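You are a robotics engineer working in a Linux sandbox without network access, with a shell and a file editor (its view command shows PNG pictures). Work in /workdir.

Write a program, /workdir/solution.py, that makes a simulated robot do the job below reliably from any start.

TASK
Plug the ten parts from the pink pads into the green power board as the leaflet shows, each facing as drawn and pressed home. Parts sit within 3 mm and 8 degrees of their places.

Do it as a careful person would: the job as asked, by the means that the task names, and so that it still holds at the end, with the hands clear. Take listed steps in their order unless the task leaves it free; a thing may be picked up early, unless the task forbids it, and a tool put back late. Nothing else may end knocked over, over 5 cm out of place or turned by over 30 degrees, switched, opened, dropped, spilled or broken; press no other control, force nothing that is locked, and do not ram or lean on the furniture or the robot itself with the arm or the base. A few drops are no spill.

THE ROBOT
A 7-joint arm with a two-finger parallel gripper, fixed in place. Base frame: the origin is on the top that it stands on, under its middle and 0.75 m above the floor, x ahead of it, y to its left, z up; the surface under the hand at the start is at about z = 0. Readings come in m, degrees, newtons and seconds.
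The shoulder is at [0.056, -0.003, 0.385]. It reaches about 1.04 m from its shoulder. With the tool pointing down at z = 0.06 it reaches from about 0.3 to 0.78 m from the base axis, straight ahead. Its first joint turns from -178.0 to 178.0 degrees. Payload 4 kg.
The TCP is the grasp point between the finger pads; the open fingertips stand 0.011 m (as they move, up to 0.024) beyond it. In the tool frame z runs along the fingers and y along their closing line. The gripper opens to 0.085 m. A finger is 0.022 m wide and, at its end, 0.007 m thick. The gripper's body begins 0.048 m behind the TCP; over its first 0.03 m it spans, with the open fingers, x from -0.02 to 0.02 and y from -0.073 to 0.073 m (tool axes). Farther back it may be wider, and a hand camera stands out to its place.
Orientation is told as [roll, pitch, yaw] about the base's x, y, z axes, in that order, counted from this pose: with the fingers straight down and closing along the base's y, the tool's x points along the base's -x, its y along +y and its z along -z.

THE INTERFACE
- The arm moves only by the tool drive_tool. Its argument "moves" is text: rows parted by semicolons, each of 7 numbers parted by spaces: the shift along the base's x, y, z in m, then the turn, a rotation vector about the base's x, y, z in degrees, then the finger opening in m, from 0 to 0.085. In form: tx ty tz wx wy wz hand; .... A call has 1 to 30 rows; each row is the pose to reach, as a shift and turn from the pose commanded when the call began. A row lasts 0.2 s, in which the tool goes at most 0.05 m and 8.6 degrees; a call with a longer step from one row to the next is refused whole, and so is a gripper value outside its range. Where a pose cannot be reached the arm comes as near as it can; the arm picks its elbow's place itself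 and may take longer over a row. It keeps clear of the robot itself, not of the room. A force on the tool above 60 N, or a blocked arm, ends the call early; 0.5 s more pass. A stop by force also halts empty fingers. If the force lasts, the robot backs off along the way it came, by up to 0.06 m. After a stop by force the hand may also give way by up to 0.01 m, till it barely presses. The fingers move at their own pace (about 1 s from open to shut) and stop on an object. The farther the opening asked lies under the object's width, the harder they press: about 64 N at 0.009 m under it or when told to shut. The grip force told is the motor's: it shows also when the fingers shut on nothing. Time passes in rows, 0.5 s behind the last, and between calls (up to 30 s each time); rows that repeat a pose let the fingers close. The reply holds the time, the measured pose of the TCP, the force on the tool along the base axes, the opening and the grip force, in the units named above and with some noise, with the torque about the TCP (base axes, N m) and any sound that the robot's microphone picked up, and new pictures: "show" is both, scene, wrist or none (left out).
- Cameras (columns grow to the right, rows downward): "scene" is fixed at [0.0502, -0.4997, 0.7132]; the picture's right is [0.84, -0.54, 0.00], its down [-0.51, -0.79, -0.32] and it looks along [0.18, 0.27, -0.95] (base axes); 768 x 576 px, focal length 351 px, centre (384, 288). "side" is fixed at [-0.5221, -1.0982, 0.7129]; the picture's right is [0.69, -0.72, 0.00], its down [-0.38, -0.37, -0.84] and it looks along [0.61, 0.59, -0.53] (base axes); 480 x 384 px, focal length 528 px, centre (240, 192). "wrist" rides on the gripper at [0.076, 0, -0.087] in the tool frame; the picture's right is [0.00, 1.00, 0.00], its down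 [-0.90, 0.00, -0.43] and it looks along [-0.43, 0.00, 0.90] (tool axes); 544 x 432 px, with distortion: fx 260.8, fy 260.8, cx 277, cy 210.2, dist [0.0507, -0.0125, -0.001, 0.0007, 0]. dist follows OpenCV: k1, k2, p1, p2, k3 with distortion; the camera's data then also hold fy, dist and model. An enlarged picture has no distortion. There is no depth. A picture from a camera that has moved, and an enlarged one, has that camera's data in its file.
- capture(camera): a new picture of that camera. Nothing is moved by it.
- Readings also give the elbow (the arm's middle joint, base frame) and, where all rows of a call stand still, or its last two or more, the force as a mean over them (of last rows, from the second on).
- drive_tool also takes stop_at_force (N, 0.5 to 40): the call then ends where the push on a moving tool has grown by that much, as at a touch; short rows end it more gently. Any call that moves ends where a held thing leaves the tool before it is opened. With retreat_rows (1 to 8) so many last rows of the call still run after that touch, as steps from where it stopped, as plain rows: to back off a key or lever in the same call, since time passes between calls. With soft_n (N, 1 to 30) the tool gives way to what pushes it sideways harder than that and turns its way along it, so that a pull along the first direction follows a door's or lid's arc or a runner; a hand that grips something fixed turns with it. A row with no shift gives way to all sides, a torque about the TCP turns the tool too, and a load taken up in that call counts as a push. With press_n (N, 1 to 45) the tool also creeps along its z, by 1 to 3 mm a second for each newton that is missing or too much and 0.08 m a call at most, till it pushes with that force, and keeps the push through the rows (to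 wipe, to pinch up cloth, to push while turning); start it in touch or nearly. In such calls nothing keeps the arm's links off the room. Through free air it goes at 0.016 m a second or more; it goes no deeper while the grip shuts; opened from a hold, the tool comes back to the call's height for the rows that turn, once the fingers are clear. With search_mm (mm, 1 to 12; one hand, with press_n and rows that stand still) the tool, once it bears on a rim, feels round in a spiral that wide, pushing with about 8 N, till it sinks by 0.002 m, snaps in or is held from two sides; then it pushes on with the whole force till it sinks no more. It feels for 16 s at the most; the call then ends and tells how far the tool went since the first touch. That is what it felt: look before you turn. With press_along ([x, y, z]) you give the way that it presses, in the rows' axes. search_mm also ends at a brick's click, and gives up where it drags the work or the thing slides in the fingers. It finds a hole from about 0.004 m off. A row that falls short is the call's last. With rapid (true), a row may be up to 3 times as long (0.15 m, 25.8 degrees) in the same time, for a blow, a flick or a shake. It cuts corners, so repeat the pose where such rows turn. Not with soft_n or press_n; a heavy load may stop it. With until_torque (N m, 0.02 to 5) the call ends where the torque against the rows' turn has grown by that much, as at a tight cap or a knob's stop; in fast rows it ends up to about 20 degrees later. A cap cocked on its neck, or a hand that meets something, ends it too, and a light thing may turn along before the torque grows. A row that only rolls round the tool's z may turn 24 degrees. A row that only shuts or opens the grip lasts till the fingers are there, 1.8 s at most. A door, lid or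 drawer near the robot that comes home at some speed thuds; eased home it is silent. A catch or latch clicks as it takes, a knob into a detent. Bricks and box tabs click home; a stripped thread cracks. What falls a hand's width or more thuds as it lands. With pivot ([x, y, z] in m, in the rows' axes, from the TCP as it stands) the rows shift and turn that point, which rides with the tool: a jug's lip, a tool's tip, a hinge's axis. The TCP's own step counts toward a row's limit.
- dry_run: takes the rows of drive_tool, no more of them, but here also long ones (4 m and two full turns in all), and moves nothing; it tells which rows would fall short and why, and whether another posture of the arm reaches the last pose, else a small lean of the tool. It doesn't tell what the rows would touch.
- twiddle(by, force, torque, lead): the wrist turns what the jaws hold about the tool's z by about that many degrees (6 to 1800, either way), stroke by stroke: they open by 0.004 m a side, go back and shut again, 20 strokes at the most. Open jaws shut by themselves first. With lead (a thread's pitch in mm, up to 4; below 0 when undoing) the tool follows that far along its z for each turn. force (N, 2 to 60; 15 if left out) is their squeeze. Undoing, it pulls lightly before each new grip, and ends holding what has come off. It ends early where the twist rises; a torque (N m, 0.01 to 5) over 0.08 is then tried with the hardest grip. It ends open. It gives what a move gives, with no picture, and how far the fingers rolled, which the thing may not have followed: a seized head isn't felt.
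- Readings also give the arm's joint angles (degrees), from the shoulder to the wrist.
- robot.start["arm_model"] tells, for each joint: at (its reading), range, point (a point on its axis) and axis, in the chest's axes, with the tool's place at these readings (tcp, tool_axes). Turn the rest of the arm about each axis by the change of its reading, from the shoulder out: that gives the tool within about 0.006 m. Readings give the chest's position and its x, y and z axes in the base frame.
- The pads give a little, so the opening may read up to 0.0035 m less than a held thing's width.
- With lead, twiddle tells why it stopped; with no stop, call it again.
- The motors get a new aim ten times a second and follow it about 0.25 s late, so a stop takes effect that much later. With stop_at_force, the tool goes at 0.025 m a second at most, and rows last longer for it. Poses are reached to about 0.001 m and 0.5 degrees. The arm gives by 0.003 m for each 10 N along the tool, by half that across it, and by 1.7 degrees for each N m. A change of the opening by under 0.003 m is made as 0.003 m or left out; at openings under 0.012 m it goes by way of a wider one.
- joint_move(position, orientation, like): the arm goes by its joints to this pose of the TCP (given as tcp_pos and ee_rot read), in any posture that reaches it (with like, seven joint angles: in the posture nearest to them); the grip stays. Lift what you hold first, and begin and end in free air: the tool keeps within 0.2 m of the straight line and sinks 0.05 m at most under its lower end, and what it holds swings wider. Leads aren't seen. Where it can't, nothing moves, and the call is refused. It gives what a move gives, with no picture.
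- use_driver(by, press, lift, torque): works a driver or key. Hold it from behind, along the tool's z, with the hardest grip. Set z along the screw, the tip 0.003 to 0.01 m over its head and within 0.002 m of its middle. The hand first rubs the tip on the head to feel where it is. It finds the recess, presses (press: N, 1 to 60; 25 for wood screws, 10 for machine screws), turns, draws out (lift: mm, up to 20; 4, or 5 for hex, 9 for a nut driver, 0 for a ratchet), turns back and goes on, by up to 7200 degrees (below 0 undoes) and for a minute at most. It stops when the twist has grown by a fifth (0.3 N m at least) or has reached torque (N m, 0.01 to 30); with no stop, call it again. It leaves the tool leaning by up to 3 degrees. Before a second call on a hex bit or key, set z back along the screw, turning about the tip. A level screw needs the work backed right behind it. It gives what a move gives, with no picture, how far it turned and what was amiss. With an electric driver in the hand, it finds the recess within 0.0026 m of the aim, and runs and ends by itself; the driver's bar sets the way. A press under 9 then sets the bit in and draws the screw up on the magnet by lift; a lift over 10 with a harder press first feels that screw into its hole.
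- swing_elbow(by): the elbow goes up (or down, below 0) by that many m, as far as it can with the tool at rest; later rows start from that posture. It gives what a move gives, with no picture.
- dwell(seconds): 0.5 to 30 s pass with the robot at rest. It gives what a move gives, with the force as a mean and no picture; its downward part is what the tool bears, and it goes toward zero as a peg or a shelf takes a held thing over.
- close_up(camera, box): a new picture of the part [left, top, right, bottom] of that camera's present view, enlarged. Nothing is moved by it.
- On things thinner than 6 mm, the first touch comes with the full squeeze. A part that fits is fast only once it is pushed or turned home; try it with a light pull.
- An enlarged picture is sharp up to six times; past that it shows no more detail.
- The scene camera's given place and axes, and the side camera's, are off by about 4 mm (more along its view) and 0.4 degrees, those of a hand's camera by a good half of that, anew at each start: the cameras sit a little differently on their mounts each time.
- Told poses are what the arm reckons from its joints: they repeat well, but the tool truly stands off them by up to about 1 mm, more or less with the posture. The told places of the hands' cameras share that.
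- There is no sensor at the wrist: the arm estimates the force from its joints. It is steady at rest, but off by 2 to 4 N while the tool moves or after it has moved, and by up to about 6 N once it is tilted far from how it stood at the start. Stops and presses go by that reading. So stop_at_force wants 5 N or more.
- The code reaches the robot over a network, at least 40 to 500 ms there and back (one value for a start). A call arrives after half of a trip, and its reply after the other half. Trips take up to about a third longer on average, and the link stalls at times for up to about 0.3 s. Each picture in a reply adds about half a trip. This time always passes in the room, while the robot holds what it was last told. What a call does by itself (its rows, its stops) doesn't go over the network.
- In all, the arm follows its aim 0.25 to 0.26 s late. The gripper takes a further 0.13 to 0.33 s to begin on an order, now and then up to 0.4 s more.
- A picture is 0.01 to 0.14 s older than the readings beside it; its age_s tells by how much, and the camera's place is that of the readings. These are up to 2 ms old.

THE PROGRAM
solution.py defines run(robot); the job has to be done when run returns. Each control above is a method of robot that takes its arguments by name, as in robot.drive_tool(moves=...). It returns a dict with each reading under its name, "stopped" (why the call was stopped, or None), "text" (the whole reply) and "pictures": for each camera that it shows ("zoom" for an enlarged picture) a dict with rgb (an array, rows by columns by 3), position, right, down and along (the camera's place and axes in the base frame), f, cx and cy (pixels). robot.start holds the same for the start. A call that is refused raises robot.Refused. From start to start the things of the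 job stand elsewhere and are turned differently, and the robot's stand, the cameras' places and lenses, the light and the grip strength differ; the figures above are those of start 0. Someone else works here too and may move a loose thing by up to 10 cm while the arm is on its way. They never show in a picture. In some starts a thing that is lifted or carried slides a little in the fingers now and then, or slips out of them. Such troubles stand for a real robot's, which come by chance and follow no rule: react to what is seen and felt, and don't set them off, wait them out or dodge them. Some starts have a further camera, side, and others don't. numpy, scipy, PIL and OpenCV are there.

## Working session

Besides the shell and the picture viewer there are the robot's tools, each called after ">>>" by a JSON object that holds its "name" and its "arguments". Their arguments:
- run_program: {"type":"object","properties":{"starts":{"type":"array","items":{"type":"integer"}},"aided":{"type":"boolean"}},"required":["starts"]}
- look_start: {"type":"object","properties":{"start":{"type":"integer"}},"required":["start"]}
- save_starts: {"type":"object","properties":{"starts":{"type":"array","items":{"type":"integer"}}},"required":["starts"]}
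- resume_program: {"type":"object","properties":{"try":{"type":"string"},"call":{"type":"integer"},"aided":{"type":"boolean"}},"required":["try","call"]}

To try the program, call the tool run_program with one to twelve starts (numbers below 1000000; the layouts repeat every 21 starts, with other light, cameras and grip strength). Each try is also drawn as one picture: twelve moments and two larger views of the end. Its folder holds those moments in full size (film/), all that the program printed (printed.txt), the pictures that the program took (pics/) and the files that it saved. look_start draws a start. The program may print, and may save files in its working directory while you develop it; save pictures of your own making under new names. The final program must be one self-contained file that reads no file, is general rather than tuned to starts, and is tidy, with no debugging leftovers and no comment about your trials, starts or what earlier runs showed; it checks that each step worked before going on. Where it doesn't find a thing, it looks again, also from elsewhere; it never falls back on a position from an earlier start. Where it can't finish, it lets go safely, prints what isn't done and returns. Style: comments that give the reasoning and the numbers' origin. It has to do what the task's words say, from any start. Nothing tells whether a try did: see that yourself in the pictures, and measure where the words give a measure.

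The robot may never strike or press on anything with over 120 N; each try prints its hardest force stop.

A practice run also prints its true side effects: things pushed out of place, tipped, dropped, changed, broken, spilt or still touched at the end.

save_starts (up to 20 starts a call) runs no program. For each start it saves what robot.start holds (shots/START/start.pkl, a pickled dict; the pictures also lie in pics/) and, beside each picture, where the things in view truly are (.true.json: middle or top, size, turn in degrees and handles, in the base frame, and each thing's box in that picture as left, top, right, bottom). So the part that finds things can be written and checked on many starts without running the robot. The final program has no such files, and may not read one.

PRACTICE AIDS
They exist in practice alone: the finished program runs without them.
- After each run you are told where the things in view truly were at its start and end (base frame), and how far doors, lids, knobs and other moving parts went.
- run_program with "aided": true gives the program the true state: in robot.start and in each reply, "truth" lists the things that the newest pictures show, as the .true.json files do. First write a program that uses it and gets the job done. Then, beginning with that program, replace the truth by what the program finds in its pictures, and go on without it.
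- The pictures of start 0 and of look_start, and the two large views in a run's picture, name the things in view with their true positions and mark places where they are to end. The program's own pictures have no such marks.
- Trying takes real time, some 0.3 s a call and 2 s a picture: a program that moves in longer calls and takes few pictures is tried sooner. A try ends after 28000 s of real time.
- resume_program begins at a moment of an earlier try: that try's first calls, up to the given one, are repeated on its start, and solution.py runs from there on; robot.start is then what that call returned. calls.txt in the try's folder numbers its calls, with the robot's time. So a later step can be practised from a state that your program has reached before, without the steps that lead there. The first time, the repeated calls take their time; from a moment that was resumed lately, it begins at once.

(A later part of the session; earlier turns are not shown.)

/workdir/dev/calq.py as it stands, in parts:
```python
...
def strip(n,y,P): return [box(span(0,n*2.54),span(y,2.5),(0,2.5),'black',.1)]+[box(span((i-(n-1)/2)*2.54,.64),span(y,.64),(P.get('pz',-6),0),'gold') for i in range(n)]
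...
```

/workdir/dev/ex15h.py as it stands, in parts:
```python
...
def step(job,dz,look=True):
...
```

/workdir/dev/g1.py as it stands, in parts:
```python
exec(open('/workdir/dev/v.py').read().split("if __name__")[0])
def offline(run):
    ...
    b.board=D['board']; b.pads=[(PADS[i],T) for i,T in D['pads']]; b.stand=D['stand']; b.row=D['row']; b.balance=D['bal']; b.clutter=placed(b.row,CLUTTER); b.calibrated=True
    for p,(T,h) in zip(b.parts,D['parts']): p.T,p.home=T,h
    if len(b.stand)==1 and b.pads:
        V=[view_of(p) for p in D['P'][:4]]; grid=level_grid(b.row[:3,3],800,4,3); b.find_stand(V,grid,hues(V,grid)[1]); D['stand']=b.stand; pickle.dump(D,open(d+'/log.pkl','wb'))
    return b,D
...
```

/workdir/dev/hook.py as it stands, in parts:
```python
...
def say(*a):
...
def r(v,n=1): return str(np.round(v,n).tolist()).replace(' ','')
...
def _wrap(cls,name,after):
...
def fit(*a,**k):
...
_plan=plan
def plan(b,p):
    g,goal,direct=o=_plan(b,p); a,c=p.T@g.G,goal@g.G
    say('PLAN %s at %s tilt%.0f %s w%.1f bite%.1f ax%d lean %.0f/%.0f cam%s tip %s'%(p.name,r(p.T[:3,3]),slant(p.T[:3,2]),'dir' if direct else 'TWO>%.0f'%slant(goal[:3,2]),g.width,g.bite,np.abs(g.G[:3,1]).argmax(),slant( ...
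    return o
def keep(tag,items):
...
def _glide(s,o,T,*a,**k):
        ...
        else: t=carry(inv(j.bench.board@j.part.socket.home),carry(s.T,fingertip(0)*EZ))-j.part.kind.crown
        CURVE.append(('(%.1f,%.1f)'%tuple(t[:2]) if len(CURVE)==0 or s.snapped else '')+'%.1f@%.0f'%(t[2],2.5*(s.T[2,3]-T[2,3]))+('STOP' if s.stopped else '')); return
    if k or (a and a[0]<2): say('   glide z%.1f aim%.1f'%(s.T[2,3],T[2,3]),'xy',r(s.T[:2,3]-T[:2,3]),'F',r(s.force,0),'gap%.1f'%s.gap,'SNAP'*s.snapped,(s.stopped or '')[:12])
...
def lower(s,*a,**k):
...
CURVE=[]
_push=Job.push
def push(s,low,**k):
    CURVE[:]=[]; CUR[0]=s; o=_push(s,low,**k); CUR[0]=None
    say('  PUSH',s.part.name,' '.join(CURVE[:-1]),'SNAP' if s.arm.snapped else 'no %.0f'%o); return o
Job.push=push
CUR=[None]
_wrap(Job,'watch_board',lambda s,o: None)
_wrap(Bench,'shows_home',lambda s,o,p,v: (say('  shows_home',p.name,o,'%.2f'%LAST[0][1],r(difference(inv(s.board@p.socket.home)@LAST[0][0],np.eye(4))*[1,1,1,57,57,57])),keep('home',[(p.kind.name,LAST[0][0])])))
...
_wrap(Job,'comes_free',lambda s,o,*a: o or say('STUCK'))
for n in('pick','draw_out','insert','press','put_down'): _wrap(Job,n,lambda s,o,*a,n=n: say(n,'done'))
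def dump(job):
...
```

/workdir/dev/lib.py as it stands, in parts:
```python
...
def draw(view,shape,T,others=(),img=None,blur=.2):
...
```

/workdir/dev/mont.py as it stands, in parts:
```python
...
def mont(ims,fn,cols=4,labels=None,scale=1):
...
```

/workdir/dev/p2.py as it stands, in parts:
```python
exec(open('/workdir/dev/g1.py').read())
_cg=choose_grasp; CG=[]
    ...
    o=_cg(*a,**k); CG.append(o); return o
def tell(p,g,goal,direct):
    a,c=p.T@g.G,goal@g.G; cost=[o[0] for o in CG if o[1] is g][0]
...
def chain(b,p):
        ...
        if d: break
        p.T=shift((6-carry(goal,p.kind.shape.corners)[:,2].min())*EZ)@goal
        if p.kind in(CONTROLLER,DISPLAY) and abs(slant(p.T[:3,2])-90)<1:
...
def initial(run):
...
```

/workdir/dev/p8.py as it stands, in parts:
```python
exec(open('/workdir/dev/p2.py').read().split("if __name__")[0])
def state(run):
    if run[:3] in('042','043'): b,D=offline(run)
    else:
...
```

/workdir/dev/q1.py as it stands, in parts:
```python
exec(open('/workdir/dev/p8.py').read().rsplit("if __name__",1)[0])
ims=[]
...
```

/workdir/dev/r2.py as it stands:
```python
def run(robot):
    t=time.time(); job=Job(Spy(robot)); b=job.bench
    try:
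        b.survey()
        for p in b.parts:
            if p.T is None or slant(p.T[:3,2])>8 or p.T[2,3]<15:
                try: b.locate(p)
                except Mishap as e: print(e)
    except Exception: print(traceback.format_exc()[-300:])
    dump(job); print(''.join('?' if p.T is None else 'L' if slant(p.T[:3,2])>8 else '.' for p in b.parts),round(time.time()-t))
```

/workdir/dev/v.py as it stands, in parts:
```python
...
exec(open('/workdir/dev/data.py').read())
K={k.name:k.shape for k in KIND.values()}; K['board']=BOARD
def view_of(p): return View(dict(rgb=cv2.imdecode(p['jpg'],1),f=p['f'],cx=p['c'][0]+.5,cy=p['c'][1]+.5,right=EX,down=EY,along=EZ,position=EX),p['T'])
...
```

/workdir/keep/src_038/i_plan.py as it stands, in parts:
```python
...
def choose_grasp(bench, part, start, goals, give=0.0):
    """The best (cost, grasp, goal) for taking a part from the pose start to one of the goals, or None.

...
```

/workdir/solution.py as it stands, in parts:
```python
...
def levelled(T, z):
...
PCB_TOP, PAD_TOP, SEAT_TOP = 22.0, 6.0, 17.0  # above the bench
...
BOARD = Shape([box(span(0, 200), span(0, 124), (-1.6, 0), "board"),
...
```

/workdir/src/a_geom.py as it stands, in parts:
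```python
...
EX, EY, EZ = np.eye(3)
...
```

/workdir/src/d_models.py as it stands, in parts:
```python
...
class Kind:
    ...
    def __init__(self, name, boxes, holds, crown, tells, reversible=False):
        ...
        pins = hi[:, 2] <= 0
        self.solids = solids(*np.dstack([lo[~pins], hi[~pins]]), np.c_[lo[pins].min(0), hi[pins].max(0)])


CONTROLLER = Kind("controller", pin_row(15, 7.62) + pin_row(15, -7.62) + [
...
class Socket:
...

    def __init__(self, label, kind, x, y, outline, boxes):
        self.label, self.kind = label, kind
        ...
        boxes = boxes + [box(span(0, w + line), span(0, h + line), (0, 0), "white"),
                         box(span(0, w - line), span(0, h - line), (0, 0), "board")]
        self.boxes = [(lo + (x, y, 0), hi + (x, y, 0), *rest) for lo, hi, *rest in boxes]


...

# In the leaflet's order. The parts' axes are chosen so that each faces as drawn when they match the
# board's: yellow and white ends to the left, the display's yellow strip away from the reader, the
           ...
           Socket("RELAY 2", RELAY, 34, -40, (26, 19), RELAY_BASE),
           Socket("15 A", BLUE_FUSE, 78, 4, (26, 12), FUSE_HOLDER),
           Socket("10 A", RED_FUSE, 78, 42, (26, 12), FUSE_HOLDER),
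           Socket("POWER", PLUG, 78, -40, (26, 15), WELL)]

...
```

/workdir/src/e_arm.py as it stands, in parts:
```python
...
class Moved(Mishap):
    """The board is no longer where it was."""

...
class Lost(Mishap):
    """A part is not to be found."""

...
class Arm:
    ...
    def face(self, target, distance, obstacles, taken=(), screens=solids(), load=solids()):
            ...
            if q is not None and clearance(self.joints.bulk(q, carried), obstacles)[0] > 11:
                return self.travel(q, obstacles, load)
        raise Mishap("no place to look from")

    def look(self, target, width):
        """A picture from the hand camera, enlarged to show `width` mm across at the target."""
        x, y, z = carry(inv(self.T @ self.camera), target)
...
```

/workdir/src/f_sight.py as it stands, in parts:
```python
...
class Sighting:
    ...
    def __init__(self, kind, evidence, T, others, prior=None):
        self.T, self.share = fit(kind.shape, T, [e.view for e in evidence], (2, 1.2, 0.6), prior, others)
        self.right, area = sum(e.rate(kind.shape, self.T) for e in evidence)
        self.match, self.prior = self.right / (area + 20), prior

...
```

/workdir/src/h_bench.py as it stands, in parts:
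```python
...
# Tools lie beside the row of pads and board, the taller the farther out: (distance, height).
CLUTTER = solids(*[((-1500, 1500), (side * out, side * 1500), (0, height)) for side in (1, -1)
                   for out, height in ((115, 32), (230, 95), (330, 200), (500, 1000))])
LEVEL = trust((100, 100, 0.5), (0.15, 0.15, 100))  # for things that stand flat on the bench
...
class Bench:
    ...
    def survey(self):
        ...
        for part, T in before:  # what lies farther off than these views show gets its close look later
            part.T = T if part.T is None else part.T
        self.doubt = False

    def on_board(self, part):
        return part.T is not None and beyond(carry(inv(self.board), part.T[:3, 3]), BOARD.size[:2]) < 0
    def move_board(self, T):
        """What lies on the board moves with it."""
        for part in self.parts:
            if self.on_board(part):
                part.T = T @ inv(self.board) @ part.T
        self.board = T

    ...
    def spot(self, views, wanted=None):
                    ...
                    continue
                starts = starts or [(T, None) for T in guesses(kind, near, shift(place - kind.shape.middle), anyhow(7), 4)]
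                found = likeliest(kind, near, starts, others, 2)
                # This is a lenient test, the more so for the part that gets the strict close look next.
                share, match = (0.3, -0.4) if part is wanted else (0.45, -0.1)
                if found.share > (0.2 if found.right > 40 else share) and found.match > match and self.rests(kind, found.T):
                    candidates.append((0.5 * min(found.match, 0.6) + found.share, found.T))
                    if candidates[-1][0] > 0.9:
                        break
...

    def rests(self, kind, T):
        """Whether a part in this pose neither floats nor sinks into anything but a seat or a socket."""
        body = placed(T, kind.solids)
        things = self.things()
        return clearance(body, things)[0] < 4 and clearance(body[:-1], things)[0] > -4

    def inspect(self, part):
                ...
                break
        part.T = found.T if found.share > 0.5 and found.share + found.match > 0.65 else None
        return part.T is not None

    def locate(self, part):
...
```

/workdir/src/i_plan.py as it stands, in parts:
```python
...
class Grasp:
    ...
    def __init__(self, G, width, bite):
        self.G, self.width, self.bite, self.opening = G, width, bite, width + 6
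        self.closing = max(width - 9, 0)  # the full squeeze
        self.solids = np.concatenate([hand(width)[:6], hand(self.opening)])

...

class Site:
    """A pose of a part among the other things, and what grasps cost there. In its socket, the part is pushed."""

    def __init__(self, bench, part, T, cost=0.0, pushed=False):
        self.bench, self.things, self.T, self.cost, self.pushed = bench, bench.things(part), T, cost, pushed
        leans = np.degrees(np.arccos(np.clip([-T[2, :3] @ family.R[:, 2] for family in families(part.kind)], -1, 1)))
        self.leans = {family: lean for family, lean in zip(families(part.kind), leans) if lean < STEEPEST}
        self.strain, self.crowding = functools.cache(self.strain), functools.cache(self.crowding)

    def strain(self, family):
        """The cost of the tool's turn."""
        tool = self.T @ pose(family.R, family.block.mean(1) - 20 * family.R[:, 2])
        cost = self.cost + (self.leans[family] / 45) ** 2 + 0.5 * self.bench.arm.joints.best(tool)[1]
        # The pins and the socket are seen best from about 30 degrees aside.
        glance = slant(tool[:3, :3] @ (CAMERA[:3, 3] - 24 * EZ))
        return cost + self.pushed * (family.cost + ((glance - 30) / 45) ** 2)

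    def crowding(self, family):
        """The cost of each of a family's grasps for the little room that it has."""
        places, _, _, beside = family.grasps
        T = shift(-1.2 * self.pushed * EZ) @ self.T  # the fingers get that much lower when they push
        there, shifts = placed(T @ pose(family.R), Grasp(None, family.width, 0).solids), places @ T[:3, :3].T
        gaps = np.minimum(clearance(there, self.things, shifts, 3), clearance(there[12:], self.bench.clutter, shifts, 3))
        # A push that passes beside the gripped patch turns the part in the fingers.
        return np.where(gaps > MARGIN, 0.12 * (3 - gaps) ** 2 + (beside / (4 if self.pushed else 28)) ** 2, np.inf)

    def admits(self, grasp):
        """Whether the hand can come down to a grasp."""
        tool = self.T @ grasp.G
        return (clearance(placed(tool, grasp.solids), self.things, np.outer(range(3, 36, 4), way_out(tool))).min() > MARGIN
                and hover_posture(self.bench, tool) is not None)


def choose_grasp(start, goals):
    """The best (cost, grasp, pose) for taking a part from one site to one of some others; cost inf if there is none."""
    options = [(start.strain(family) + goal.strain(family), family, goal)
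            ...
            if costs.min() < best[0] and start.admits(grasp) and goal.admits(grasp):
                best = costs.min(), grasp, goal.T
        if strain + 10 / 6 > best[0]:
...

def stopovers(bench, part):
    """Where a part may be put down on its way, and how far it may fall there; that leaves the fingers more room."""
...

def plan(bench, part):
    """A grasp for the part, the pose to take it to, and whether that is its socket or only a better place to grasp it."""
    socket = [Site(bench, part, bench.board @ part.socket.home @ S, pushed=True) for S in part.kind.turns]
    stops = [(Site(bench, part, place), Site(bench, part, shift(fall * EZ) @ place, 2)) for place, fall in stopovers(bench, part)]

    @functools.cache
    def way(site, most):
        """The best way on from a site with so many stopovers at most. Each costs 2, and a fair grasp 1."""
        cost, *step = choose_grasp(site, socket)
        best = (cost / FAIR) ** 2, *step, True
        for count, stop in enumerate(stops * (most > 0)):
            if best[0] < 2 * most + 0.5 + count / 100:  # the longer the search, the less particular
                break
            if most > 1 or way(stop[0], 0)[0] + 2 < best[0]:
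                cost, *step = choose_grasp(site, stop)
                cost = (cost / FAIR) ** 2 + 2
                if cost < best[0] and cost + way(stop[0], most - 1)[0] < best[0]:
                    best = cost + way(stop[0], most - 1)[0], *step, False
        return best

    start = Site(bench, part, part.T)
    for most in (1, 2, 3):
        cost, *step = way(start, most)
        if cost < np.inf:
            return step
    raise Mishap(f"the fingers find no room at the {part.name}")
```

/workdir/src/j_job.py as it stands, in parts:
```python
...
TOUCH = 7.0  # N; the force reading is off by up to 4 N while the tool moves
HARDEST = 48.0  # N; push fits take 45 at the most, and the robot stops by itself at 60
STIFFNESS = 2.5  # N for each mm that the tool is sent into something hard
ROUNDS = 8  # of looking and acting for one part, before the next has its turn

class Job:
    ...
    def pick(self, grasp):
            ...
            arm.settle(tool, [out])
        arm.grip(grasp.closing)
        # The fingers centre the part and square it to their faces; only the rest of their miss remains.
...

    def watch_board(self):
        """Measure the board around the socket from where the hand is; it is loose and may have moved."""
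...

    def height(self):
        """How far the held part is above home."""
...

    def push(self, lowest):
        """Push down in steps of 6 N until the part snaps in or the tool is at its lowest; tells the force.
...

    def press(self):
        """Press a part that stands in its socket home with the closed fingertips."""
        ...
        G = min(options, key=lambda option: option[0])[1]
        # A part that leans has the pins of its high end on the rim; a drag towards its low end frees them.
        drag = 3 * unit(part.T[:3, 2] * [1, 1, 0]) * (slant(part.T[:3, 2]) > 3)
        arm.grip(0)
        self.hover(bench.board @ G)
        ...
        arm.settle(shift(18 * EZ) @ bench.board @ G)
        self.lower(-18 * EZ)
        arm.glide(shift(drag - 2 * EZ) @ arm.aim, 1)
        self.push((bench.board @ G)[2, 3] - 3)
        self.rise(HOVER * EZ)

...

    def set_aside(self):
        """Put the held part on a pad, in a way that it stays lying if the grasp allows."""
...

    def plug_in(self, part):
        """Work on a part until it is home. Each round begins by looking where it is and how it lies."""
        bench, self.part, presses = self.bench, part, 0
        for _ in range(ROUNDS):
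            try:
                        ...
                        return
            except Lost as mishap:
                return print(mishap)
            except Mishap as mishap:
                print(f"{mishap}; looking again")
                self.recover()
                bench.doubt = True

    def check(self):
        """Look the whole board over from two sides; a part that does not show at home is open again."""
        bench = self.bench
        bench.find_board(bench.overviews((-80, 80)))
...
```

View /workdir/pics/m1.png

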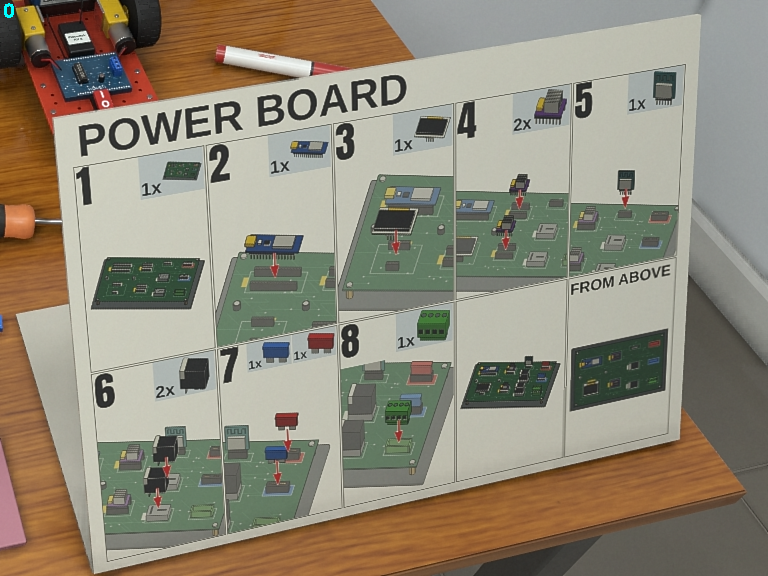

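```bash
cd /workdir && cp -r src keep/src_044 && python - <<'EOF'
import re
def sub(f,a,b,n=1):
    s=open(f).read(); assert s.count(a)>=1,(f,a); assert n==0 or s.count(a)==n,(f,a,s.count(a)); open(f,'w').write(s.replace(a,b))
f='src/d_models.py'
sub(f,'''        self.solids = solids(*np.dstack([lo[~pins], hi[~pins]]), np.c_[lo[pins].min(0), hi[pins].max(0)])
''','''        self.solids = solids(*np.dstack([lo[~pins], hi[~pins]]), np.c_[lo[pins].min(0), hi[pins].max(0)])
        self.topples = self.solids[-1, 4, 1] < 1  # with its pins in one line, it stands only when it is home
''')
sub(f,'def __init__(self, label, kind, x, y, outline, boxes):','def __init__(self, label, kind, x, y, outline, boxes, tint="board"):')
sub(f,'span(0, h - line), (0, 0), "board")]','span(0, h - line), (0, 0), tint)]')
sub(f,'''           Socket("15 A", BLUE_FUSE, 78, 4, (26, 12), FUSE_HOLDER),
           Socket("10 A", RED_FUSE, 78, 42, (26, 12), FUSE_HOLDER),
''','''           Socket("10 A", RED_FUSE, 78, 42, (26, 12), FUSE_HOLDER, "red"),
           Socket("15 A", BLUE_FUSE, 78, 4, (26, 12), FUSE_HOLDER, "blue"),
''')
sub(f,"# In the leaflet's order. The parts'","# In the leaflet's order; the fuses share a step. The parts'")
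f='src/f_sight.py'
sub(f,'''        self.right, area = sum(e.rate(kind.shape, self.T) for e in evidence)
        self.match, self.prior = self.right / (area + 20), prior''','''        self.right, self.area = sum(e.rate(kind.shape, self.T) for e in evidence)
        self.match, self.prior = self.right / (self.area + 20), prior''')
f='src/h_bench.py'
sub(f,'''            part.T = T if part.T is None else part.T
''','''            if part.T is None and T is not None and self.is_vacant(T):
                part.T = T
''')
sub(f,'''    def on_board(self, part):''','''    def is_vacant(self, T):
        return all(np.linalg.norm((T - other)[:3, 3]) > 12 for _, other in self.placed_parts(None))

    def on_board(self, part):''')
sub(f,'''        for part in self.parts:
            if part.home or part.T is not None:
                continue
''','''        # Of two like parts, the one that has not been handled has the first claim.
        for part in sorted(self.parts, key=lambda part: part.last is not None):
            if part.home or part.T is not None:
                continue
''')
sub(f,'''found.match > match and self.rests(kind, found.T):
                    candidates.append((0.5 * min(found.match, 0.6) + found.share, found.T))
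''','''found.match > match and self.rests(part, found.T):
                    among_tools = abs(carry(inv(self.row), found.T[:3, 3])[1]) > TOOLS_BEGIN  # some resemble parts
                    candidates.append((0.5 * min(found.match, 0.6) + found.share - 0.3 * among_tools, found.T))
''')
sub(f,'''    def rests(self, kind, T):
        """Whether a part in this pose neither floats nor sinks into anything but a seat or a socket."""
        body = placed(T, kind.solids)
        things = self.things()
''','''    def rests(self, part, T):
        """Whether a part in this pose neither floats nor sinks into anything but a seat or a socket."""
        body, things = placed(T, part.kind.solids), self.things(part)
''')
sub(f,'''        part.T = found.T if found.share > 0.5 and found.share + found.match > 0.65 else None
        return part.T is not None
''','''        sure = found.share > 0.5 and found.share + found.match > 0.65 and found.area > 30 and self.rests(part, found.T)
        part.T = found.T if sure else None
        return sure
''')
sub(f,'''CLUTTER = solids(*[((-1500, 1500), (side * out, side * 1500), (0, height)) for side in (1, -1)
                   for out, height in ((115, 32),''','''TOOLS_BEGIN = 115.0
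CLUTTER = solids(*[((-1500, 1500), (side * out, side * 1500), (0, height)) for side in (1, -1)
                   for out, height in ((TOOLS_BEGIN, 32),''')
f='src/e_arm.py'
sub(f,'"""A part is not to be found."""','"""A part is not to be found, or not to be got at."""')
sub(f,'''                return self.travel(q, obstacles, load)
        raise Mishap("no place to look from")
''','''                return self.travel(q, obstacles, load)
        if distance > 350:
            raise Mishap("no place to look from")
        self.face(target, 1.3 * distance, obstacles, taken, screens, load)
''')
f='src/i_plan.py'
sub(f,'''        self.closing = max(width - 9, 0)  # the full squeeze
''','')
s=open(f).read()
a=s.index('class Site:'); b=s.index('    def admits(self')
s=s[:a]+'''class Site:
    """A pose of a part among the other things, and what grasps cost there.

    In a seat or a socket its pins have to be threaded; in a socket it is pushed as well.
    """

    def __init__(self, bench, part, T, cost=0.0, threaded=False, pushed=False):
        self.bench, self.things, self.T, self.cost = bench, bench.things(part), T, cost
        self.threaded, self.pushed = threaded, pushed
        leans = np.degrees(np.arccos(np.clip([-T[2, :3] @ family.R[:, 2] for family in families(part.kind)], -1, 1)))
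        self.leans = {family: lean for family, lean in zip(families(part.kind), leans) if lean < STEEPEST}
        self.strain, self.crowding = functools.cache(self.strain), functools.cache(self.crowding)

    def strain(self, family):
        """The cost of the tool's turn."""
        tool = self.T @ pose(family.R, family.block.mean(1) - 20 * family.R[:, 2])
        cost = self.cost + (self.leans[family] / 45) ** 2 + 0.5 * self.bench.arm.joints.best(tool)[1]
        # The pins and the holes are seen best from about 30 degrees aside.
        glance = slant(tool[:3, :3] @ (CAMERA[:3, 3] - 24 * EZ))
        return cost + self.threaded * (family.cost + ((glance - 30) / 45) ** 2)

    def crowding(self, family):
        """The cost of each of a family's grasps for the little room that it has, and for its weakness."""
        places, bites, _, beside = family.grasps
        T = shift(-1.2 * self.pushed * EZ) @ self.T  # the fingers get that much lower when they push
        there, shifts = placed(T @ pose(family.R), Grasp(None, family.width, 0).solids), places @ T[:3, :3].T
        gaps = np.minimum(clearance(there, self.things, shifts, 3), clearance(there[12:], self.bench.clutter, shifts, 3))
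        # A push that passes beside the gripped patch turns the part in the fingers. A part that topples
        # cannot be let go and pressed afterwards, so its grasp has to bear the whole push.
        weakness = (beside / 4) ** 2 + family.kind.topples * (8 / bites) ** 2 if self.pushed else (beside / 28) ** 2
        return np.where(gaps > MARGIN, 0.12 * (3 - gaps) ** 2 + weakness, np.inf)

'''+s[b:]
s=s.replace('''The best (cost, grasp, pose) for taking''','''The best (cost, grasp, goal) for taking''').replace('best = costs.min(), grasp, goal.T','best = costs.min(), grasp, goal')
a=s.index('def stopovers(')
s=s[:a]+'''def free_seats(bench, part):
    """The poses in which a part that goes in either way round can be stood in a seat of its own."""
    seats = [T @ seat for pad, T in bench.pads for kind, seat in pad.seats if kind is part.kind]
    return [seat @ S for seat in seats for S in part.kind.turns if len(part.kind.turns) > 1 and bench.is_vacant(seat)]


'''+s[a:]
a=s.index('def plan(')
s=s[:a]+'''def plan(bench, part):
    """A grasp for the part and the site to take it to: its socket, or a better place to grasp it. Else None, None."""
    socket = [Site(bench, part, bench.board @ part.socket.home @ S, 0, True, True) for S in part.kind.turns]
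    seats = [Site(bench, part, T, 0, True) for T in free_seats(bench, part)]
    stops = [(Site(bench, part, place), Site(bench, part, shift(fall * EZ) @ place, 2)) for place, fall in stopovers(bench, part)]

    def leg(site, goals):
        cost, *step = choose_grasp(site, goals)
        return (cost / FAIR) ** 2, *step

    from_seat = 2 + (leg(Site(bench, part, seats[0].T), socket)[0] if seats else np.inf)

    @functools.cache
    def way(site, most):
        """The best way on from a site with so many stopovers on the pads at most. Each costs 2, and a fair grasp 1."""
        best = leg(site, socket)
        if best[0] > from_seat:
            cost, *step = leg(site, seats)
            best = min(best, (cost + from_seat, *step), key=lambda option: option[0])
        for count, stop in enumerate(stops * (most > 0)):
            if best[0] < 2 * most + 0.5 + count / 100:  # the longer the search, the less particular
                break
            if most > 1 or way(stop[0], 0)[0] + 2 < best[0]:
                cost, *step = leg(site, stop)
                if cost + 2 < best[0] and cost + 2 + way(stop[0], most - 1)[0] < best[0]:
                    best = cost + 2 + way(stop[0], most - 1)[0], *step
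        return best

    start = Site(bench, part, part.T)
    for most in (1, 2, 3) * (leg(start, [start])[0] < np.inf):
        cost, *step = way(start, most)
        if cost < np.inf:
            return step
    return None, None


def shoving_pose(bench, part, stroke):
    """The tool's pose from which the closed fingertips can shove the part by that stroke, or None."""
    things, body, way = bench.things(part), placed(part.T, part.kind.solids), unit(stroke)
    start = np.r_[carry(part.T, part.kind.body)[:2], carry(part.T, part.kind.shape.corners)[:, 2].min() + 1.5]
    backs, tips = np.arange(0, 50, 0.5), np.array(list(itertools.product((-11, 11), (-7.4, 7.4), [fingertip(0)])))
    for lean, yaw, azimuth in itertools.product((0, 15, 30), (90, 270, 0, 180), range(0, 360, 45)):
        R = turn(EZ, heading(way)) @ turn(turn(EZ, azimuth) @ EX, lean) @ turn(EZ, yaw) @ TOOL_DOWN
        low = tips @ R.T
        tool = pose(R, start - np.r_[low.mean(0)[:2], low[:, 2].min()])
        down = np.outer(range(0, 36, 4), way_out(tool))
        gaps = clearance(placed(tool, hand(0)), body, (down - backs[:, None, None] * way).reshape(-1, 3))
        tool = shift(-way * backs[(gaps.reshape(len(backs), -1).min(1) > 1.5).argmax()]) @ tool
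        there, shifts = placed(tool, hand(0)), np.r_[down, np.linspace(0 * stroke, stroke, 10)]
        if (min(clearance(there, things, shifts).min(), clearance(there[6:], bench.clutter, shifts).min()) > 1
                and all(hover_posture(bench, T) is not None for T in (tool, shift(stroke) @ tool))):
            return tool
    return None


def plan_shove(bench, part):
    """How to shove a part that is hemmed in to where it can be grasped: the tool's pose and its stroke."""
    things, body, middle = bench.things(part), placed(part.T, part.kind.solids), carry(part.T, part.kind.body)
    floor = carry(part.T, part.kind.shape.corners)[:, 2].min()
    footing = np.array([(*(middle[:2] + corner), floor - 1.5) for corner in itertools.product((-5, 5), repeat=2)])
    options = []
    for azimuth, length in itertools.product(range(0, 360, 15), (12, 22, 35)):
        stroke = turn(EZ, azimuth) @ (length * EX)
        gaps = clearance(body, things, np.linspace(0 * stroke, stroke, 12) + 1.5 * EZ)
        # The part must neither run into anything nor fall off what it lies on.
        if gaps.min() < min(gaps[0], 0.5) - 0.1 or clearance(solids([span(0, 1)] * 3), things, footing + stroke).max() > 0:
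            continue
        # It turns on the way by an amount that is not known, so it should have room at any turn.
        ends = [Site(bench, part, shift(middle + stroke) @ pose(turn(EZ, yaw)) @ shift(-middle) @ part.T) for yaw in (-25, 0, 25)]
        options.append((sum(min(choose_grasp(end, [end])[0], 20) for end in ends) + length / 10, stroke))
    for _, stroke in sorted(options, key=lambda option: option[0]):
        tool = shoving_pose(bench, part, stroke)
        if tool is not None:
            return tool, stroke
    raise Lost(f"the fingers find no room at the {part.name}")


'''
open(f,'w').write(s)
EOF
tail -c 300 src/h_bench.py | cat -A | tail -4
```

```text
es of its place; the task allows 3 and 8."""$
        home = self.board @ part.socket.home$
        T, share = fit(part.kind.shape, home, views, (2, 1.2, 0.6), (home, trust(0.3, 1.5)), self.shapes(part))$
        return share > 0.4 and np.linalg.norm((T - home)[:3, 3]) < 2 and angle(inv(home) @ T) < 5$
```

```bash
cd /workdir && cat > mk.sh <<'EOF'
#!/bin/bash
# mk.sh [extra files]: build solution.py
cd /workdir; python - src/[a-y]_*.py "$@" <<'E'
import sys
open('solution.py','w').write('\n\n\n'.join(open(f).read().strip('\n') for f in sys.argv[1:])+'\n')
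E
python -m py_compile solution.py
EOF
cat > dev/sub.py <<'EOF'
def sub(f,a,b,n=1):
    f='/workdir/src/'+f if '/' not in f else f
    s=open(f).read(); assert s.count(a)>=1,(f,a); assert n==0 or s.count(a)==n,(f,a,s.count(a)); open(f,'w').write(s.replace(a,b))
def between(f,a,b,new):
    f='/workdir/src/'+f if '/' not in f else f
    s=open(f).read(); i=s.index(a); j=s.index(b,i) if b else len(s); open(f,'w').write(s[:i]+new+s[j:])
EOF
python - <<'EOF'
exec(open('dev/sub.py').read())
sub('h_bench.py','''    def is_vacant(self, T):
        return all(np.linalg.norm((T - other)[:3, 3]) > 12 for _, other in self.placed_parts(None))''','''    def is_vacant(self, T, but):
        return all(np.linalg.norm((T - other)[:3, 3]) > 12 for _, other in self.placed_parts(but))''')
sub('h_bench.py','self.is_vacant(T):','self.is_vacant(T, part):')
sub('i_plan.py','bench.is_vacant(seat)]','bench.is_vacant(seat, part)]')
f='j_job.py'
sub(f,'''HARDEST = 48.0  # N; push fits take 45 at the most, and the robot stops by itself at 60
STIFFNESS = 2.5  # N for each mm that the tool is sent into something hard
ROUNDS = 8 ''','''HARDEST = 47.0  # N; push fits take 45 at the most, and the robot stops by itself at 60
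ROUNDS = 12 ''')
sub(f,'arm.grip(grasp.closing)','arm.grip(0)')
between(f,'    def push(self','    def press(self','''    def push(self, lowest, idle):
        """Push down in steps of about 5 N until the part snaps in or the tool is at its lowest, then ease off.

        Tells the force, counted from the idle reading. Held pins that are not 1 mm in at 15 N stand on the rim.
        """
        arm, force = self.arm, 0
        arm.snapped = False
        while not (arm.snapped or force > HARDEST or arm.T[2, 3] < lowest):
            if not arm.glide(shift(-2.4 * EZ) @ arm.aim, 1.2):
                break
            force = arm.force[2] - idle
            if self.held is not None and force > np.interp(self.part.kind.plug_length - self.height(), (0.6, 1.1), (15, HARDEST)):
                break
        for _ in range(3):
            if arm.T[2, 3] - arm.aim[2, 3] > 1.2:
                arm.glide(shift((arm.T[2, 3] - arm.aim[2, 3]) * EZ) @ arm.aim, 3)
        self.part.snapped = arm.snapped
        return force

    def approaches(self, home, watch):
        """Hold the pins just over their holes, a little differently each time, and yield the tool's pose for home.

        watch measures from where the hand is, and tells the part's home anew.
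        """
        arm, length = self.arm, self.part.kind.plug_length
        self.watch_part()
        self.hover(home @ inv(self.held))
        home = watch()
        self.watch_part()
        arm.glide(shift((length + 8) * EZ) @ home @ inv(self.held), 6)
        # The holes catch pins that are up to 0.8 mm off. One camera tells least well how far things
        # are, so after a miss try nearer and farther first.
        for along, across in ((0, 0), (0, 0), (0.8, 0), (-0.8, 0), (0, 0.8), (0, -0.8), (1.6, 0), (-1.6, 0)):
            home = watch()
            self.watch_part()
            tool = home @ inv(self.held)
            if clearance(placed(tool, hand(self.grasp.width)), self.bench.things())[0] < 0:
                raise Mishap(f"the {self.part.name} has slid too far in the fingers")
            sight = unit((arm.T[:3, :3] @ (CAMERA[:3, 3] - 24 * EZ)) * [1, 1, 0])
            over = shift(along * sight + across * np.cross(EZ, sight) + (length + 1.8) * EZ) @ tool
            if arm.glide(over, 2.4, stop_at_force=TOUCH):
                arm.settle(over, point=carry(self.held, -length * EZ))
                yield tool
            else:
                arm.glide(shift(8 * EZ) @ arm.T, 2)
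        raise Mishap(f"the pins of the {self.part.name} do not find their holes")

    def insert(self, facing):
        """Bring the held part's pins into the socket, push it home and let go."""
        arm, bench, part, length = self.arm, self.bench, self.part, self.part.kind.plug_length

        def watch():
            self.watch_board()
            return bench.board @ part.socket.home @ facing

        for tool in self.approaches(bench.board @ part.socket.home @ facing, watch):
            force = self.push(tool[2, 3] - 3, arm.force[2])
            if part.snapped:
                return self.let_go()
            with contextlib.suppress(Mishap):  # the hand must not go anywhere before the part is known to be free
                self.watch_part(pushed=True)
            # A part that is in its holes but takes more than the grip can push is left there to be pressed.
            upright = slant((arm.T @ self.held)[:3, 2]) < 6 and not part.kind.topples
            if force > 25 and upright and 1.5 < self.height() < length - 1:
                return self.let_go()
            pushed = arm.aim
            if not self.comes_free(BOARD, bench.board, np.clip(length + 8 - self.height(), 8, 16)):
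                arm.glide(pushed, 2)  # it is fast, though no snap was heard
                return self.let_go()

    def stand(self, seat):
        """Stand the held part in a seat, which takes no force, and let go."""
        arm, length = self.arm, self.part.kind.plug_length
        pad, where = min(self.bench.pads, key=lambda pad: np.linalg.norm((pad[1] - seat)[:3, 3]))

        def watch():
            return self.watch(pad.shape, where, seat[:3, 3]) @ inv(where) @ seat

        for tool in self.approaches(seat, watch):
            self.lower((tool[2, 3] + 0.5 - arm.aim[2, 3]) * EZ)
            self.watch_part(pushed=True)
            T = arm.T @ self.held
            if T[2, 3] - seat[2, 3] < length / 2 and np.linalg.norm(carry(inv(seat) @ T, -length * EZ)[:2]) < 2.5:
                return self.let_go()
            arm.glide(shift(10 * EZ) @ arm.T, 2)

''')
between(f,'    def watch_board(self','    def height(self','''    def watch(self, shape, T, place):
        """Measure the board or a pad around a place on it, from where the hand is; they are loose and may have moved."""
        view = self.arm.look(place, 190)
        others = self.in_view() + [(kind.shape, where) for kind, where in self.bench.placed_parts(None)]
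        for reaches in ((2, 1.2, 0.6), (8, 5, 3, 1.5, 0.6)):
            now, share = fit(shape, T, [view], reaches, (T, LEVEL), others)
            if share > 0.35:
                return now
        raise Moved(f"the {'board' if shape is BOARD else 'pad'} is not where it was")

    def watch_board(self):
        board = levelled(self.bench.board, PCB_TOP)
        self.bench.move_board(self.watch(BOARD, board, carry(board, self.part.socket.home[:3, 3])))

''')
sub('e_arm.py','"""The board is no longer where it was."""','"""The board or a pad is no longer where it was."""')
sub(f,'''        # A part that leans has the pins of its high end on the rim; a drag towards its low end frees them.
        drag = 3 * unit(part.T[:3, 2] * [1, 1, 0]) * (slant(part.T[:3, 2]) > 3)
''','''        # A flat part that leans has the pins of its high end on the rim; a drag towards its low end frees them.
        drag = 3 * unit(part.T[:3, 2] * [1, 1, 0]) * (slant(part.T[:3, 2]) > 3 and part.kind.crown[2] < 10)
''')
sub(f,'''        self.lower(-18 * EZ)
        arm.glide(shift(drag - 2 * EZ) @ arm.aim, 1)
        self.push((bench.board @ G)[2, 3] - 3)
''','''        idle = arm.force[2]
        self.lower(-18 * EZ)
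        arm.glide(shift(drag - 2 * EZ) @ arm.aim, 1)
        self.push((bench.board @ G)[2, 3] - 3, idle)
''')
between(f,'    def set_aside(self','    def plug_in(self','''    def shove(self):
        """Shove a part that the fingers cannot get round to where they can."""
        arm = self.arm
        tool, stroke = plan_shove(self.bench, self.part)
        out = way_out(tool)
        arm.grip(0)
        self.hover(tool)
        if self.lower(-HOVER * out, 2.5):
            arm.settle(tool, [out])
            before = arm.T
            self.lower(stroke, 2)
            self.part.T = shift(unit(stroke) * (np.linalg.norm((arm.T - before)[:3, 3]) - 2)) @ self.part.T
            arm.glide(shift(-1.5 * unit(stroke) + 3 * out) @ arm.T, 2)
        self.rise(HOVER * out)

    def set_aside(self, put, places):
        """Put the held part in the first of these places that its grasp allows."""
        for place in places:
            tool = place @ inv(self.held)
            if (slant(-tool[:3, 2]) < STEEPEST and clearance(placed(tool, self.grasp.solids), self.bench.obstacles())[0] > 0
                    and hover_posture(self.bench, tool) is not None):
                return put(place)

    def recover(self):
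        """Free the hand and get it clear, whatever went wrong: into a seat, onto a pad, or else straight down."""
        arm, bench, part = self.arm, self.bench, self.part
        arm.aim = arm.T
        if self.held is not None:
            rests = [*resting_poses(part.kind), shift(part.kind.plug_length * EZ)]
            for way in (lambda: self.set_aside(self.stand, free_seats(bench, part)),
                        lambda: self.set_aside(self.put_down, (T for rest in rests for T in free_places(bench, part, rest))),
                        lambda: (self.lower(-arm.T[2, 3] * EZ, 5), self.let_go())):
                if self.held is not None and arm.gap > 1:  # fingers that are shut have nothing between them
                    with contextlib.suppress(Mishap):
                        way()
        if self.held is not None:
            part.last, self.held = arm.T[:3, 3], None
        with contextlib.suppress(Mishap):
            if arm.T[2, 3] < 110:
                self.rise(HOVER * way_out(arm.T))

    def carry_in(self):
        """Take the part from where it is seen to its socket, or to where it is better to grasp."""
        bench, part = self.bench, self.part
        grasp, goal = plan(bench, part)
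        if grasp is None:
            return self.shove()
        facing = inv(bench.board @ part.socket.home) @ goal.T
        self.pick(grasp)
        if not goal.pushed:
            return self.stand(goal.T) if goal.threaded else self.put_down(goal.T)
        try:
            self.insert(facing)
        except Moved:
            self.rise(HOVER * EZ)
            bench.find_board(bench.overviews((-80, 80), self.load()), self.load())
            self.insert(facing)

''')
sub(f,'''        bench, self.part, presses = self.bench, part, 0
''','''        bench, self.part, presses, losses = self.bench, part, 0, 0
''')
sub(f,'''            except Lost as mishap:
                return print(mishap)
            except Mishap as mishap:
                print(f"{mishap}; looking again")
                self.recover()
                bench.doubt = True
''','''            except Mishap as mishap:
                losses += isinstance(mishap, Lost)
                if losses == 2:
                    return print(mishap)
                print(f"{mishap}; looking again")
                self.recover()
                bench.doubt = True
''')
# dev tools
sub('dev/hook.py','''    g,goal,direct=o=_plan(b,p); a,c=p.T@g.G,goal@g.G
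''','''    t0=time.time(); g,site=o=_plan(b,p)
    if g is None: say('PLAN NOROOM',p.name,r(p.T[:3,3]),'%.0fs'%(time.time()-t0)); return o
    goal,direct=site.T,site.pushed; a,c=p.T@g.G,goal@g.G
''')
sub('dev/hook.py',"""'dir' if direct else 'TWO>%.0f'%slant(goal[:3,2])""","""('dir' if direct else 'SEAT' if site.threaded else 'TWO>%.0f'%slant(goal[:3,2]))+' %.0fs'%(time.time()-t0)""")
sub('dev/hook.py',"(t[2],2.5*(s.T[2,3]-T[2,3]))","(t[2],s.force[2]-IDLE[0])")
sub('dev/hook.py','''def push(s,low,**k):
    CURVE[:]=[]; CUR[0]=s; o=_push(s,low,**k); CUR[0]=None
''','''IDLE=[0]
def push(s,low,idle):
    CURVE[:]=[]; CUR[0]=s; IDLE[0]=idle
    try: o=_push(s,low,idle)
    finally: CUR[0]=None
''')
sub('dev/hook.py',"' '.join(CURVE[:-1])","' '.join(CURVE)")
sub('dev/hook.py',"'press','put_down')","'press','put_down','stand','shove')")
sub('dev/hook.py',"_wrap(Job,'watch_board',lambda s,o: None)","""_wrap(Job,'watch',lambda s,o,sh,T,p: sh is BOARD or (say('  watch pad %.2f'%LAST[0][1],r(carry(o@inv(T),p)-p)),keep('pad',[('pad%d'%[q.shape for q in PADS].index(sh),o)])))""")
sub('dev/v.py',"K['board']=BOARD","K['board']=BOARD; K['pad0'],K['pad1']=(p.shape for p in PADS)")
between('dev/p2.py','def tell(','        p.T=shift((6','''def tell(p,g,site):
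    goal,direct=site.T,site.threaded
    a,c=p.T@g.G,goal@g.G; cost=[o[0] for o in CG if o[1] is g][0]
    return 't%.0f %s c%.1f b%.1f ax%d %.0f/%.0f%s'%(slant(p.T[:3,2]),'DIR' if site.pushed else 'SEAT' if direct else 'two',cost,g.bite,np.abs(g.G[:3,1]).argmax(),slant(-a[:3,2]),slant(-c[:3,2]),'' if direct else ' z%.0f'%(carry(goal,p.kind.shape.corners)[:,2].min()))
def chain(b,p):
    out=[]; t=time.time()
    for k in range(5):
        CG[:]=[]
        g,site=plan(b,p)
        if g is None:
            try: tool,stroke=plan_shove(b,p)
            except Mishap: out.append('NOROOM'); break
            out.append('SHOVE%s lean%.0f'%(stroke[:2].round(),slant(-tool[:3,2]))); p.T=shift(stroke)@p.T; continue
        out.append(tell(p,g,site)); goal=site.T
        if site.pushed: break
        if site.threaded: p.T=goal; continue
''')
sub('dev/g1.py',"    for p,(T,h) in zip(b.parts,D['parts']): p.T,p.home=T,h\n","    for p,(T,h) in zip(b.parts,D['parts']): p.T,p.home=T,h\n    if int(d.split('/')[-1][:3])<45: x,y=b.parts[7:9]; x.T,x.home,y.T,y.home=y.T,y.home,x.T,x.home\n")
sub('dev/p8.py',"if run[:3] in('042','043')","if run[:3] in('042','045')")
EOF
./mk.sh && (python dev/p8.py 042_start215 039_start112 > /tmp/a.txt 2>&1 & python dev/p8.py 039_start123 039_start105 042_start213 > /tmp/b.txt 2>&1; wait; cat /tmp/a.txt /tmp/b.txt)
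```

```text
042_start215
Traceback (most recent call last):
  File "/workdir/dev/p8.py", line 16, in <module>
    if p.T is not None and slant(p.T[:3,2])>8: print('  %-6s'%p.kind.name[:6],chain(b,p),flush=True)
                                                                              ~~~~~^^^^^
  File "<string>", line 13, in chain
  File "/workdir/src/i_plan.py", line 206, in plan
    for most in (1, 2, 3) * (leg(start, [start])[0] < np.inf):
                ~~~~~~~~~~^~~~~~~~~~~~~~~~~~~~~~~~~~~~~~~~~~~
TypeError: can't multiply sequence by non-int of type 'numpy.bool'
039_start123
Traceback (most recent call last):
  File "/workdir/dev/p8.py", line 16, in <module>
    if p.T is not None and slant(p.T[:3,2])>8: print('  %-6s'%p.kind.name[:6],chain(b,p),flush=True)
                                                                              ~~~~~^^^^^
  File "<string>", line 13, in chain
  File "/workdir/src/i_plan.py", line 206, in plan
    for most in (1, 2, 3) * (leg(start, [start])[0] < np.inf):
                ~~~~~~~~~~^~~~~~~~~~~~~~~~~~~~~~~~~~~~~~~~~~~
TypeError: can't multiply sequence by non-int of type 'numpy.bool'
```

```bash
cd /workdir && python - <<'EOF'
exec(open('dev/sub.py').read())
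sub('i_plan.py','''    for most in (1, 2, 3) * (leg(start, [start])[0] < np.inf):
        cost, *step = way(start, most)
        if cost < np.inf:
            return step
    return None, None
''','''    if leg(start, [start])[0] < np.inf:
        for most in (1, 2, 3):
            cost, *step = way(start, most)
            if cost < np.inf:
                return step
    return None, None
''')
EOF
./mk.sh && (python dev/p8.py 042_start215 039_start112 > /tmp/a.txt 2>&1 & python dev/p8.py 039_start123 039_start105 042_start213 > /tmp/b.txt 2>&1; wait; cat /tmp/a.txt /tmp/b.txt)
```

```text
042_start215
  relay  t91 two c2.1 b9.3 ax0 1/1 z6 | t90 DIR c4.9 b6.0 ax0 50/40 15s
  blue f SHOVE[ 0. 22.] lean15 | t87 two c5.5 b2.7 ax0 17/16 z6 | t86 SEAT c7.4 b2.8 ax0 61/25 | t0 DIR c2.6 b9.3 ax0 0/0 20s
  termin t90 two c1.7 b6.6 ax2 0/0 z6 | t90 DIR c4.9 b6.0 ax0 50/40 9s
039_start112
  driver t101 DIR c6.9 b4.5 ax0 51/50 5s
  relay  t99 two c1.7 b6.1 ax2 10/4 z6 | t90 DIR c5.3 b6.9 ax0 55/35 16s
  blue f SHOVE[18. 30.] lean15 | t86 two c4.7 b3.0 ax0 1/1 z6 | t86 SEAT c7.3 b2.7 ax0 46/40 | t0 DIR c2.6 b9.3 ax0 0/0 21s
  termin t90 two c1.7 b6.6 ax2 0/0 z6 | t90 DIR c5.3 b6.8 ax0 60/30 9s
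039_start123
  relay  t105 two c1.9 b9.6 ax0 15/1 z6 | t90 DIR c5.1 b6.0 ax0 50/40 14s
  termin t90 DIR c5.7 b6.3 ax0 55/35 1s
039_start105
  blue f t105 two c5.6 b2.9 ax0 26/1 z6 | t86 SEAT c7.2 b2.7 ax0 46/40 | t0 DIR c2.6 b9.3 ax0 0/0 15s
  termin t90 two c1.7 b6.6 ax2 0/0 z6 | t90 DIR c5.3 b6.8 ax0 60/30 9s
042_start213
  displa t15 DIR c2.3 b5.6 ax0 5/10 1s
  relay  t90 two c1.8 b9.3 ax0 1/1 z6 | t90 DIR c4.8 b6.9 ax0 50/40 13s
  blue f t100 two c4.6 b3.2 ax0 20/1 z6 | t86 SEAT c7.4 b2.8 ax0 61/25 | t0 DIR c2.6 b9.3 ax0 0/0 13s
  termin t90 DIR c7.0 b3.9 ax0 60/30 3s
```

```bash
cd /workdir && cat > dev/q3.py <<'EOF'
exec(open('/workdir/dev/p8.py').read().rsplit("if __name__",1)[0])
b,D,V=initial('039_start123'); print([p['call'] for p in D['P'][:16]]); b.spot(V)
for p in b.parts: print(p.name,None if p.T is None else (p.T[:3,3].round(),round(slant(p.T[:3,2]))))
p=b.parts[8]; p.T=[v for v in D['P'] if v['tag']=='insp' and v['items'][0][0]=='blue fuse'][0]['items'][0][1]
for q in b.parts[:8]: q.home=True
print(chain(b,p))
EOF
python dev/q3.py
```

```text
[2, 4, 6, 8, 11, 14, 18, 21, 24, 27, 30, 33, 36, 39, 42, 43]
controller (MCU) (array([ 100., -191.,   18.]), 6)
display (DISPLAY) (array([  94., -265.,   19.]), 1)
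driver (DRIVE A) (array([  38., -263.,   18.]), 4)
driver (DRIVE B) (array([  47., -180.,   19.]), 0)
radio (RADIO) None
relay (RELAY 1) (array([  67., -565.,   18.]), 105)
relay (RELAY 2) (array([ 113., -687.,   15.]), 2)
red fuse (10 A) (array([  57., -683.,   17.]), 0)
blue fuse (15 A) None
terminal plug (POWER) (array([   6., -708.,   16.]), 90)
SHOVE[-12.   3.] lean0 | t88 two c6.5 b2.0 ax0 8/6 z6 | t86 SEAT c7.2 b2.7 ax0 46/40 | t0 DIR c2.6 b9.3 ax0 0/0 24s
```

```bash
cd /workdir && cat > dev/q3.py <<'EOF'
exec(open('/workdir/dev/p8.py').read().rsplit("if __name__",1)[0])
b,D,V=initial(sys.argv[1])
_l=likeliest
def likeliest(kind,*a,**k):
    o=_l(kind,*a,**k)
    if kind.name in sys.argv[2:]: print(kind.name,o.T[:3,3].round(),round(slant(o.T[:3,2])),'share %.2f match %.2f right %.0f'%(o.share,o.match,o.right),b.rests([p for p in b.parts if p.kind is kind][0],o.T))
    return o
b.spot(V); ims=[]
for v in V:
    im=v.rgb.copy()
    for p in b.parts:
        if p.T is not None: draw(v,p.kind.shape,p.T,img=im)
    ims.append(im)
mont(ims,'pics/m1.png',2)
EOF
python dev/q3.py 039_start123 radio "blue fuse"
```

```text
radio [ -10. -219.   17.] 3 share 0.44 match -0.06 right -45 True
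radio [  -9. -219.   16.] 4 share 0.40 match -0.22 right -197 True
radio [  21. -234.    2.] 72 share 0.10 match -0.43 right -180 False
radio [ -32. -130.   15.] 121 share 0.06 match -0.54 right -64 False
radio [ -11. -205.   20.] 151 share 0.20 match -0.77 right -213 False
radio [393. -45.   8.] 41 share 0.35 match -0.11 right -7 True
blue fuse [  60. -599.   17.] 15 share 0.65 match -0.87 right -136 True
blue fuse [  60. -599.   17.] 15 share 0.65 match -0.87 right -136 True
blue fuse [   3. -668.   16.] 91 share 0.55 match 0.80 right 337 False
```

View /workdir/pics/m1.png

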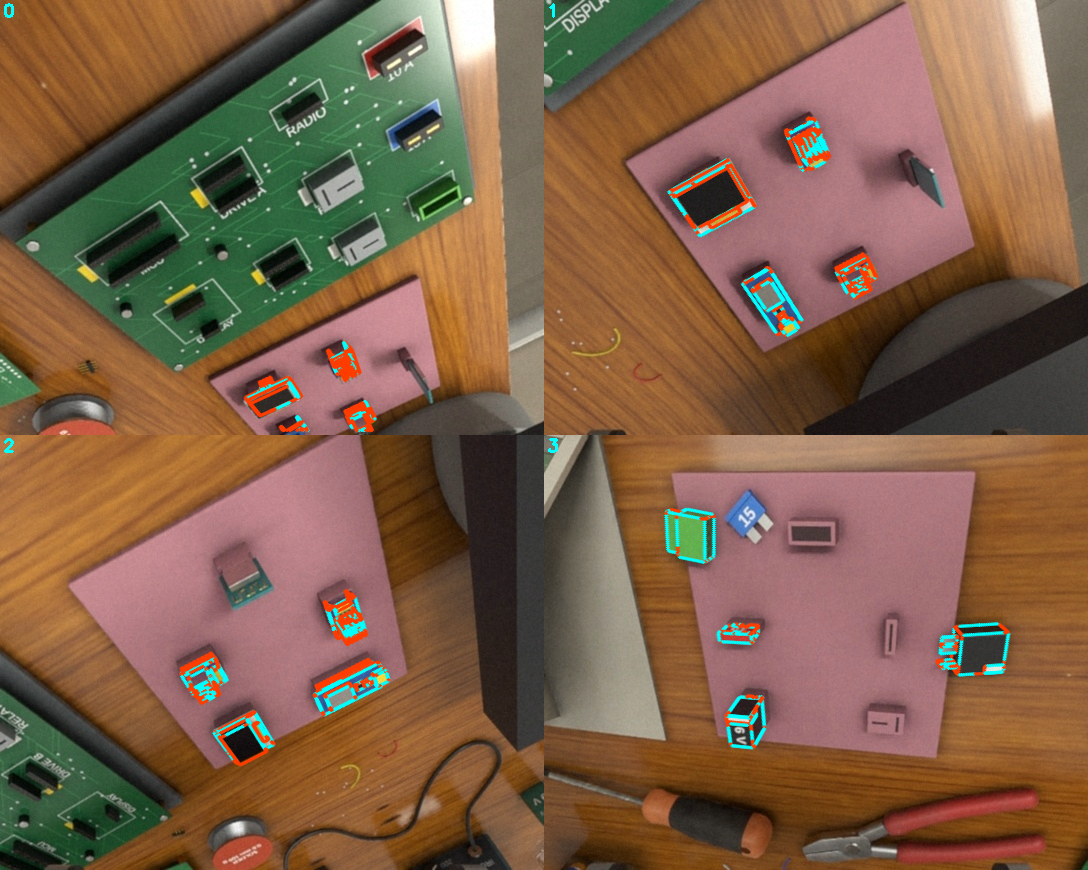

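```bash
cd /workdir && python - <<'EOF'
exec(open('dev/sub.py').read())
sub('h_bench.py','''                starts = starts or [(T, None) for T in guesses(kind, near, shift(place - kind.shape.middle), anyhow(7), 4)]
                found = likeliest(kind, near, starts, others, 2)
                # This is a lenient test, the more so for the part that gets the strict close look next.
                share, match = (0.3, -0.4) if part is wanted else (0.45, -0.1)
''','''                # This is a lenient test, the more so in a seat and for the part that gets the strict close look next.
                share, match = (0.3, -0.4) if starts or part is wanted else (0.45, -0.1)
                starts = starts or [(T, None) for T in guesses(kind, near, shift(place - kind.shape.middle), anyhow(7), 4)]
                found = likeliest(kind, near, starts, others, 2)
''')
EOF
./mk.sh dev/hook.py dev/r2.py
```

```text
(no output)
```

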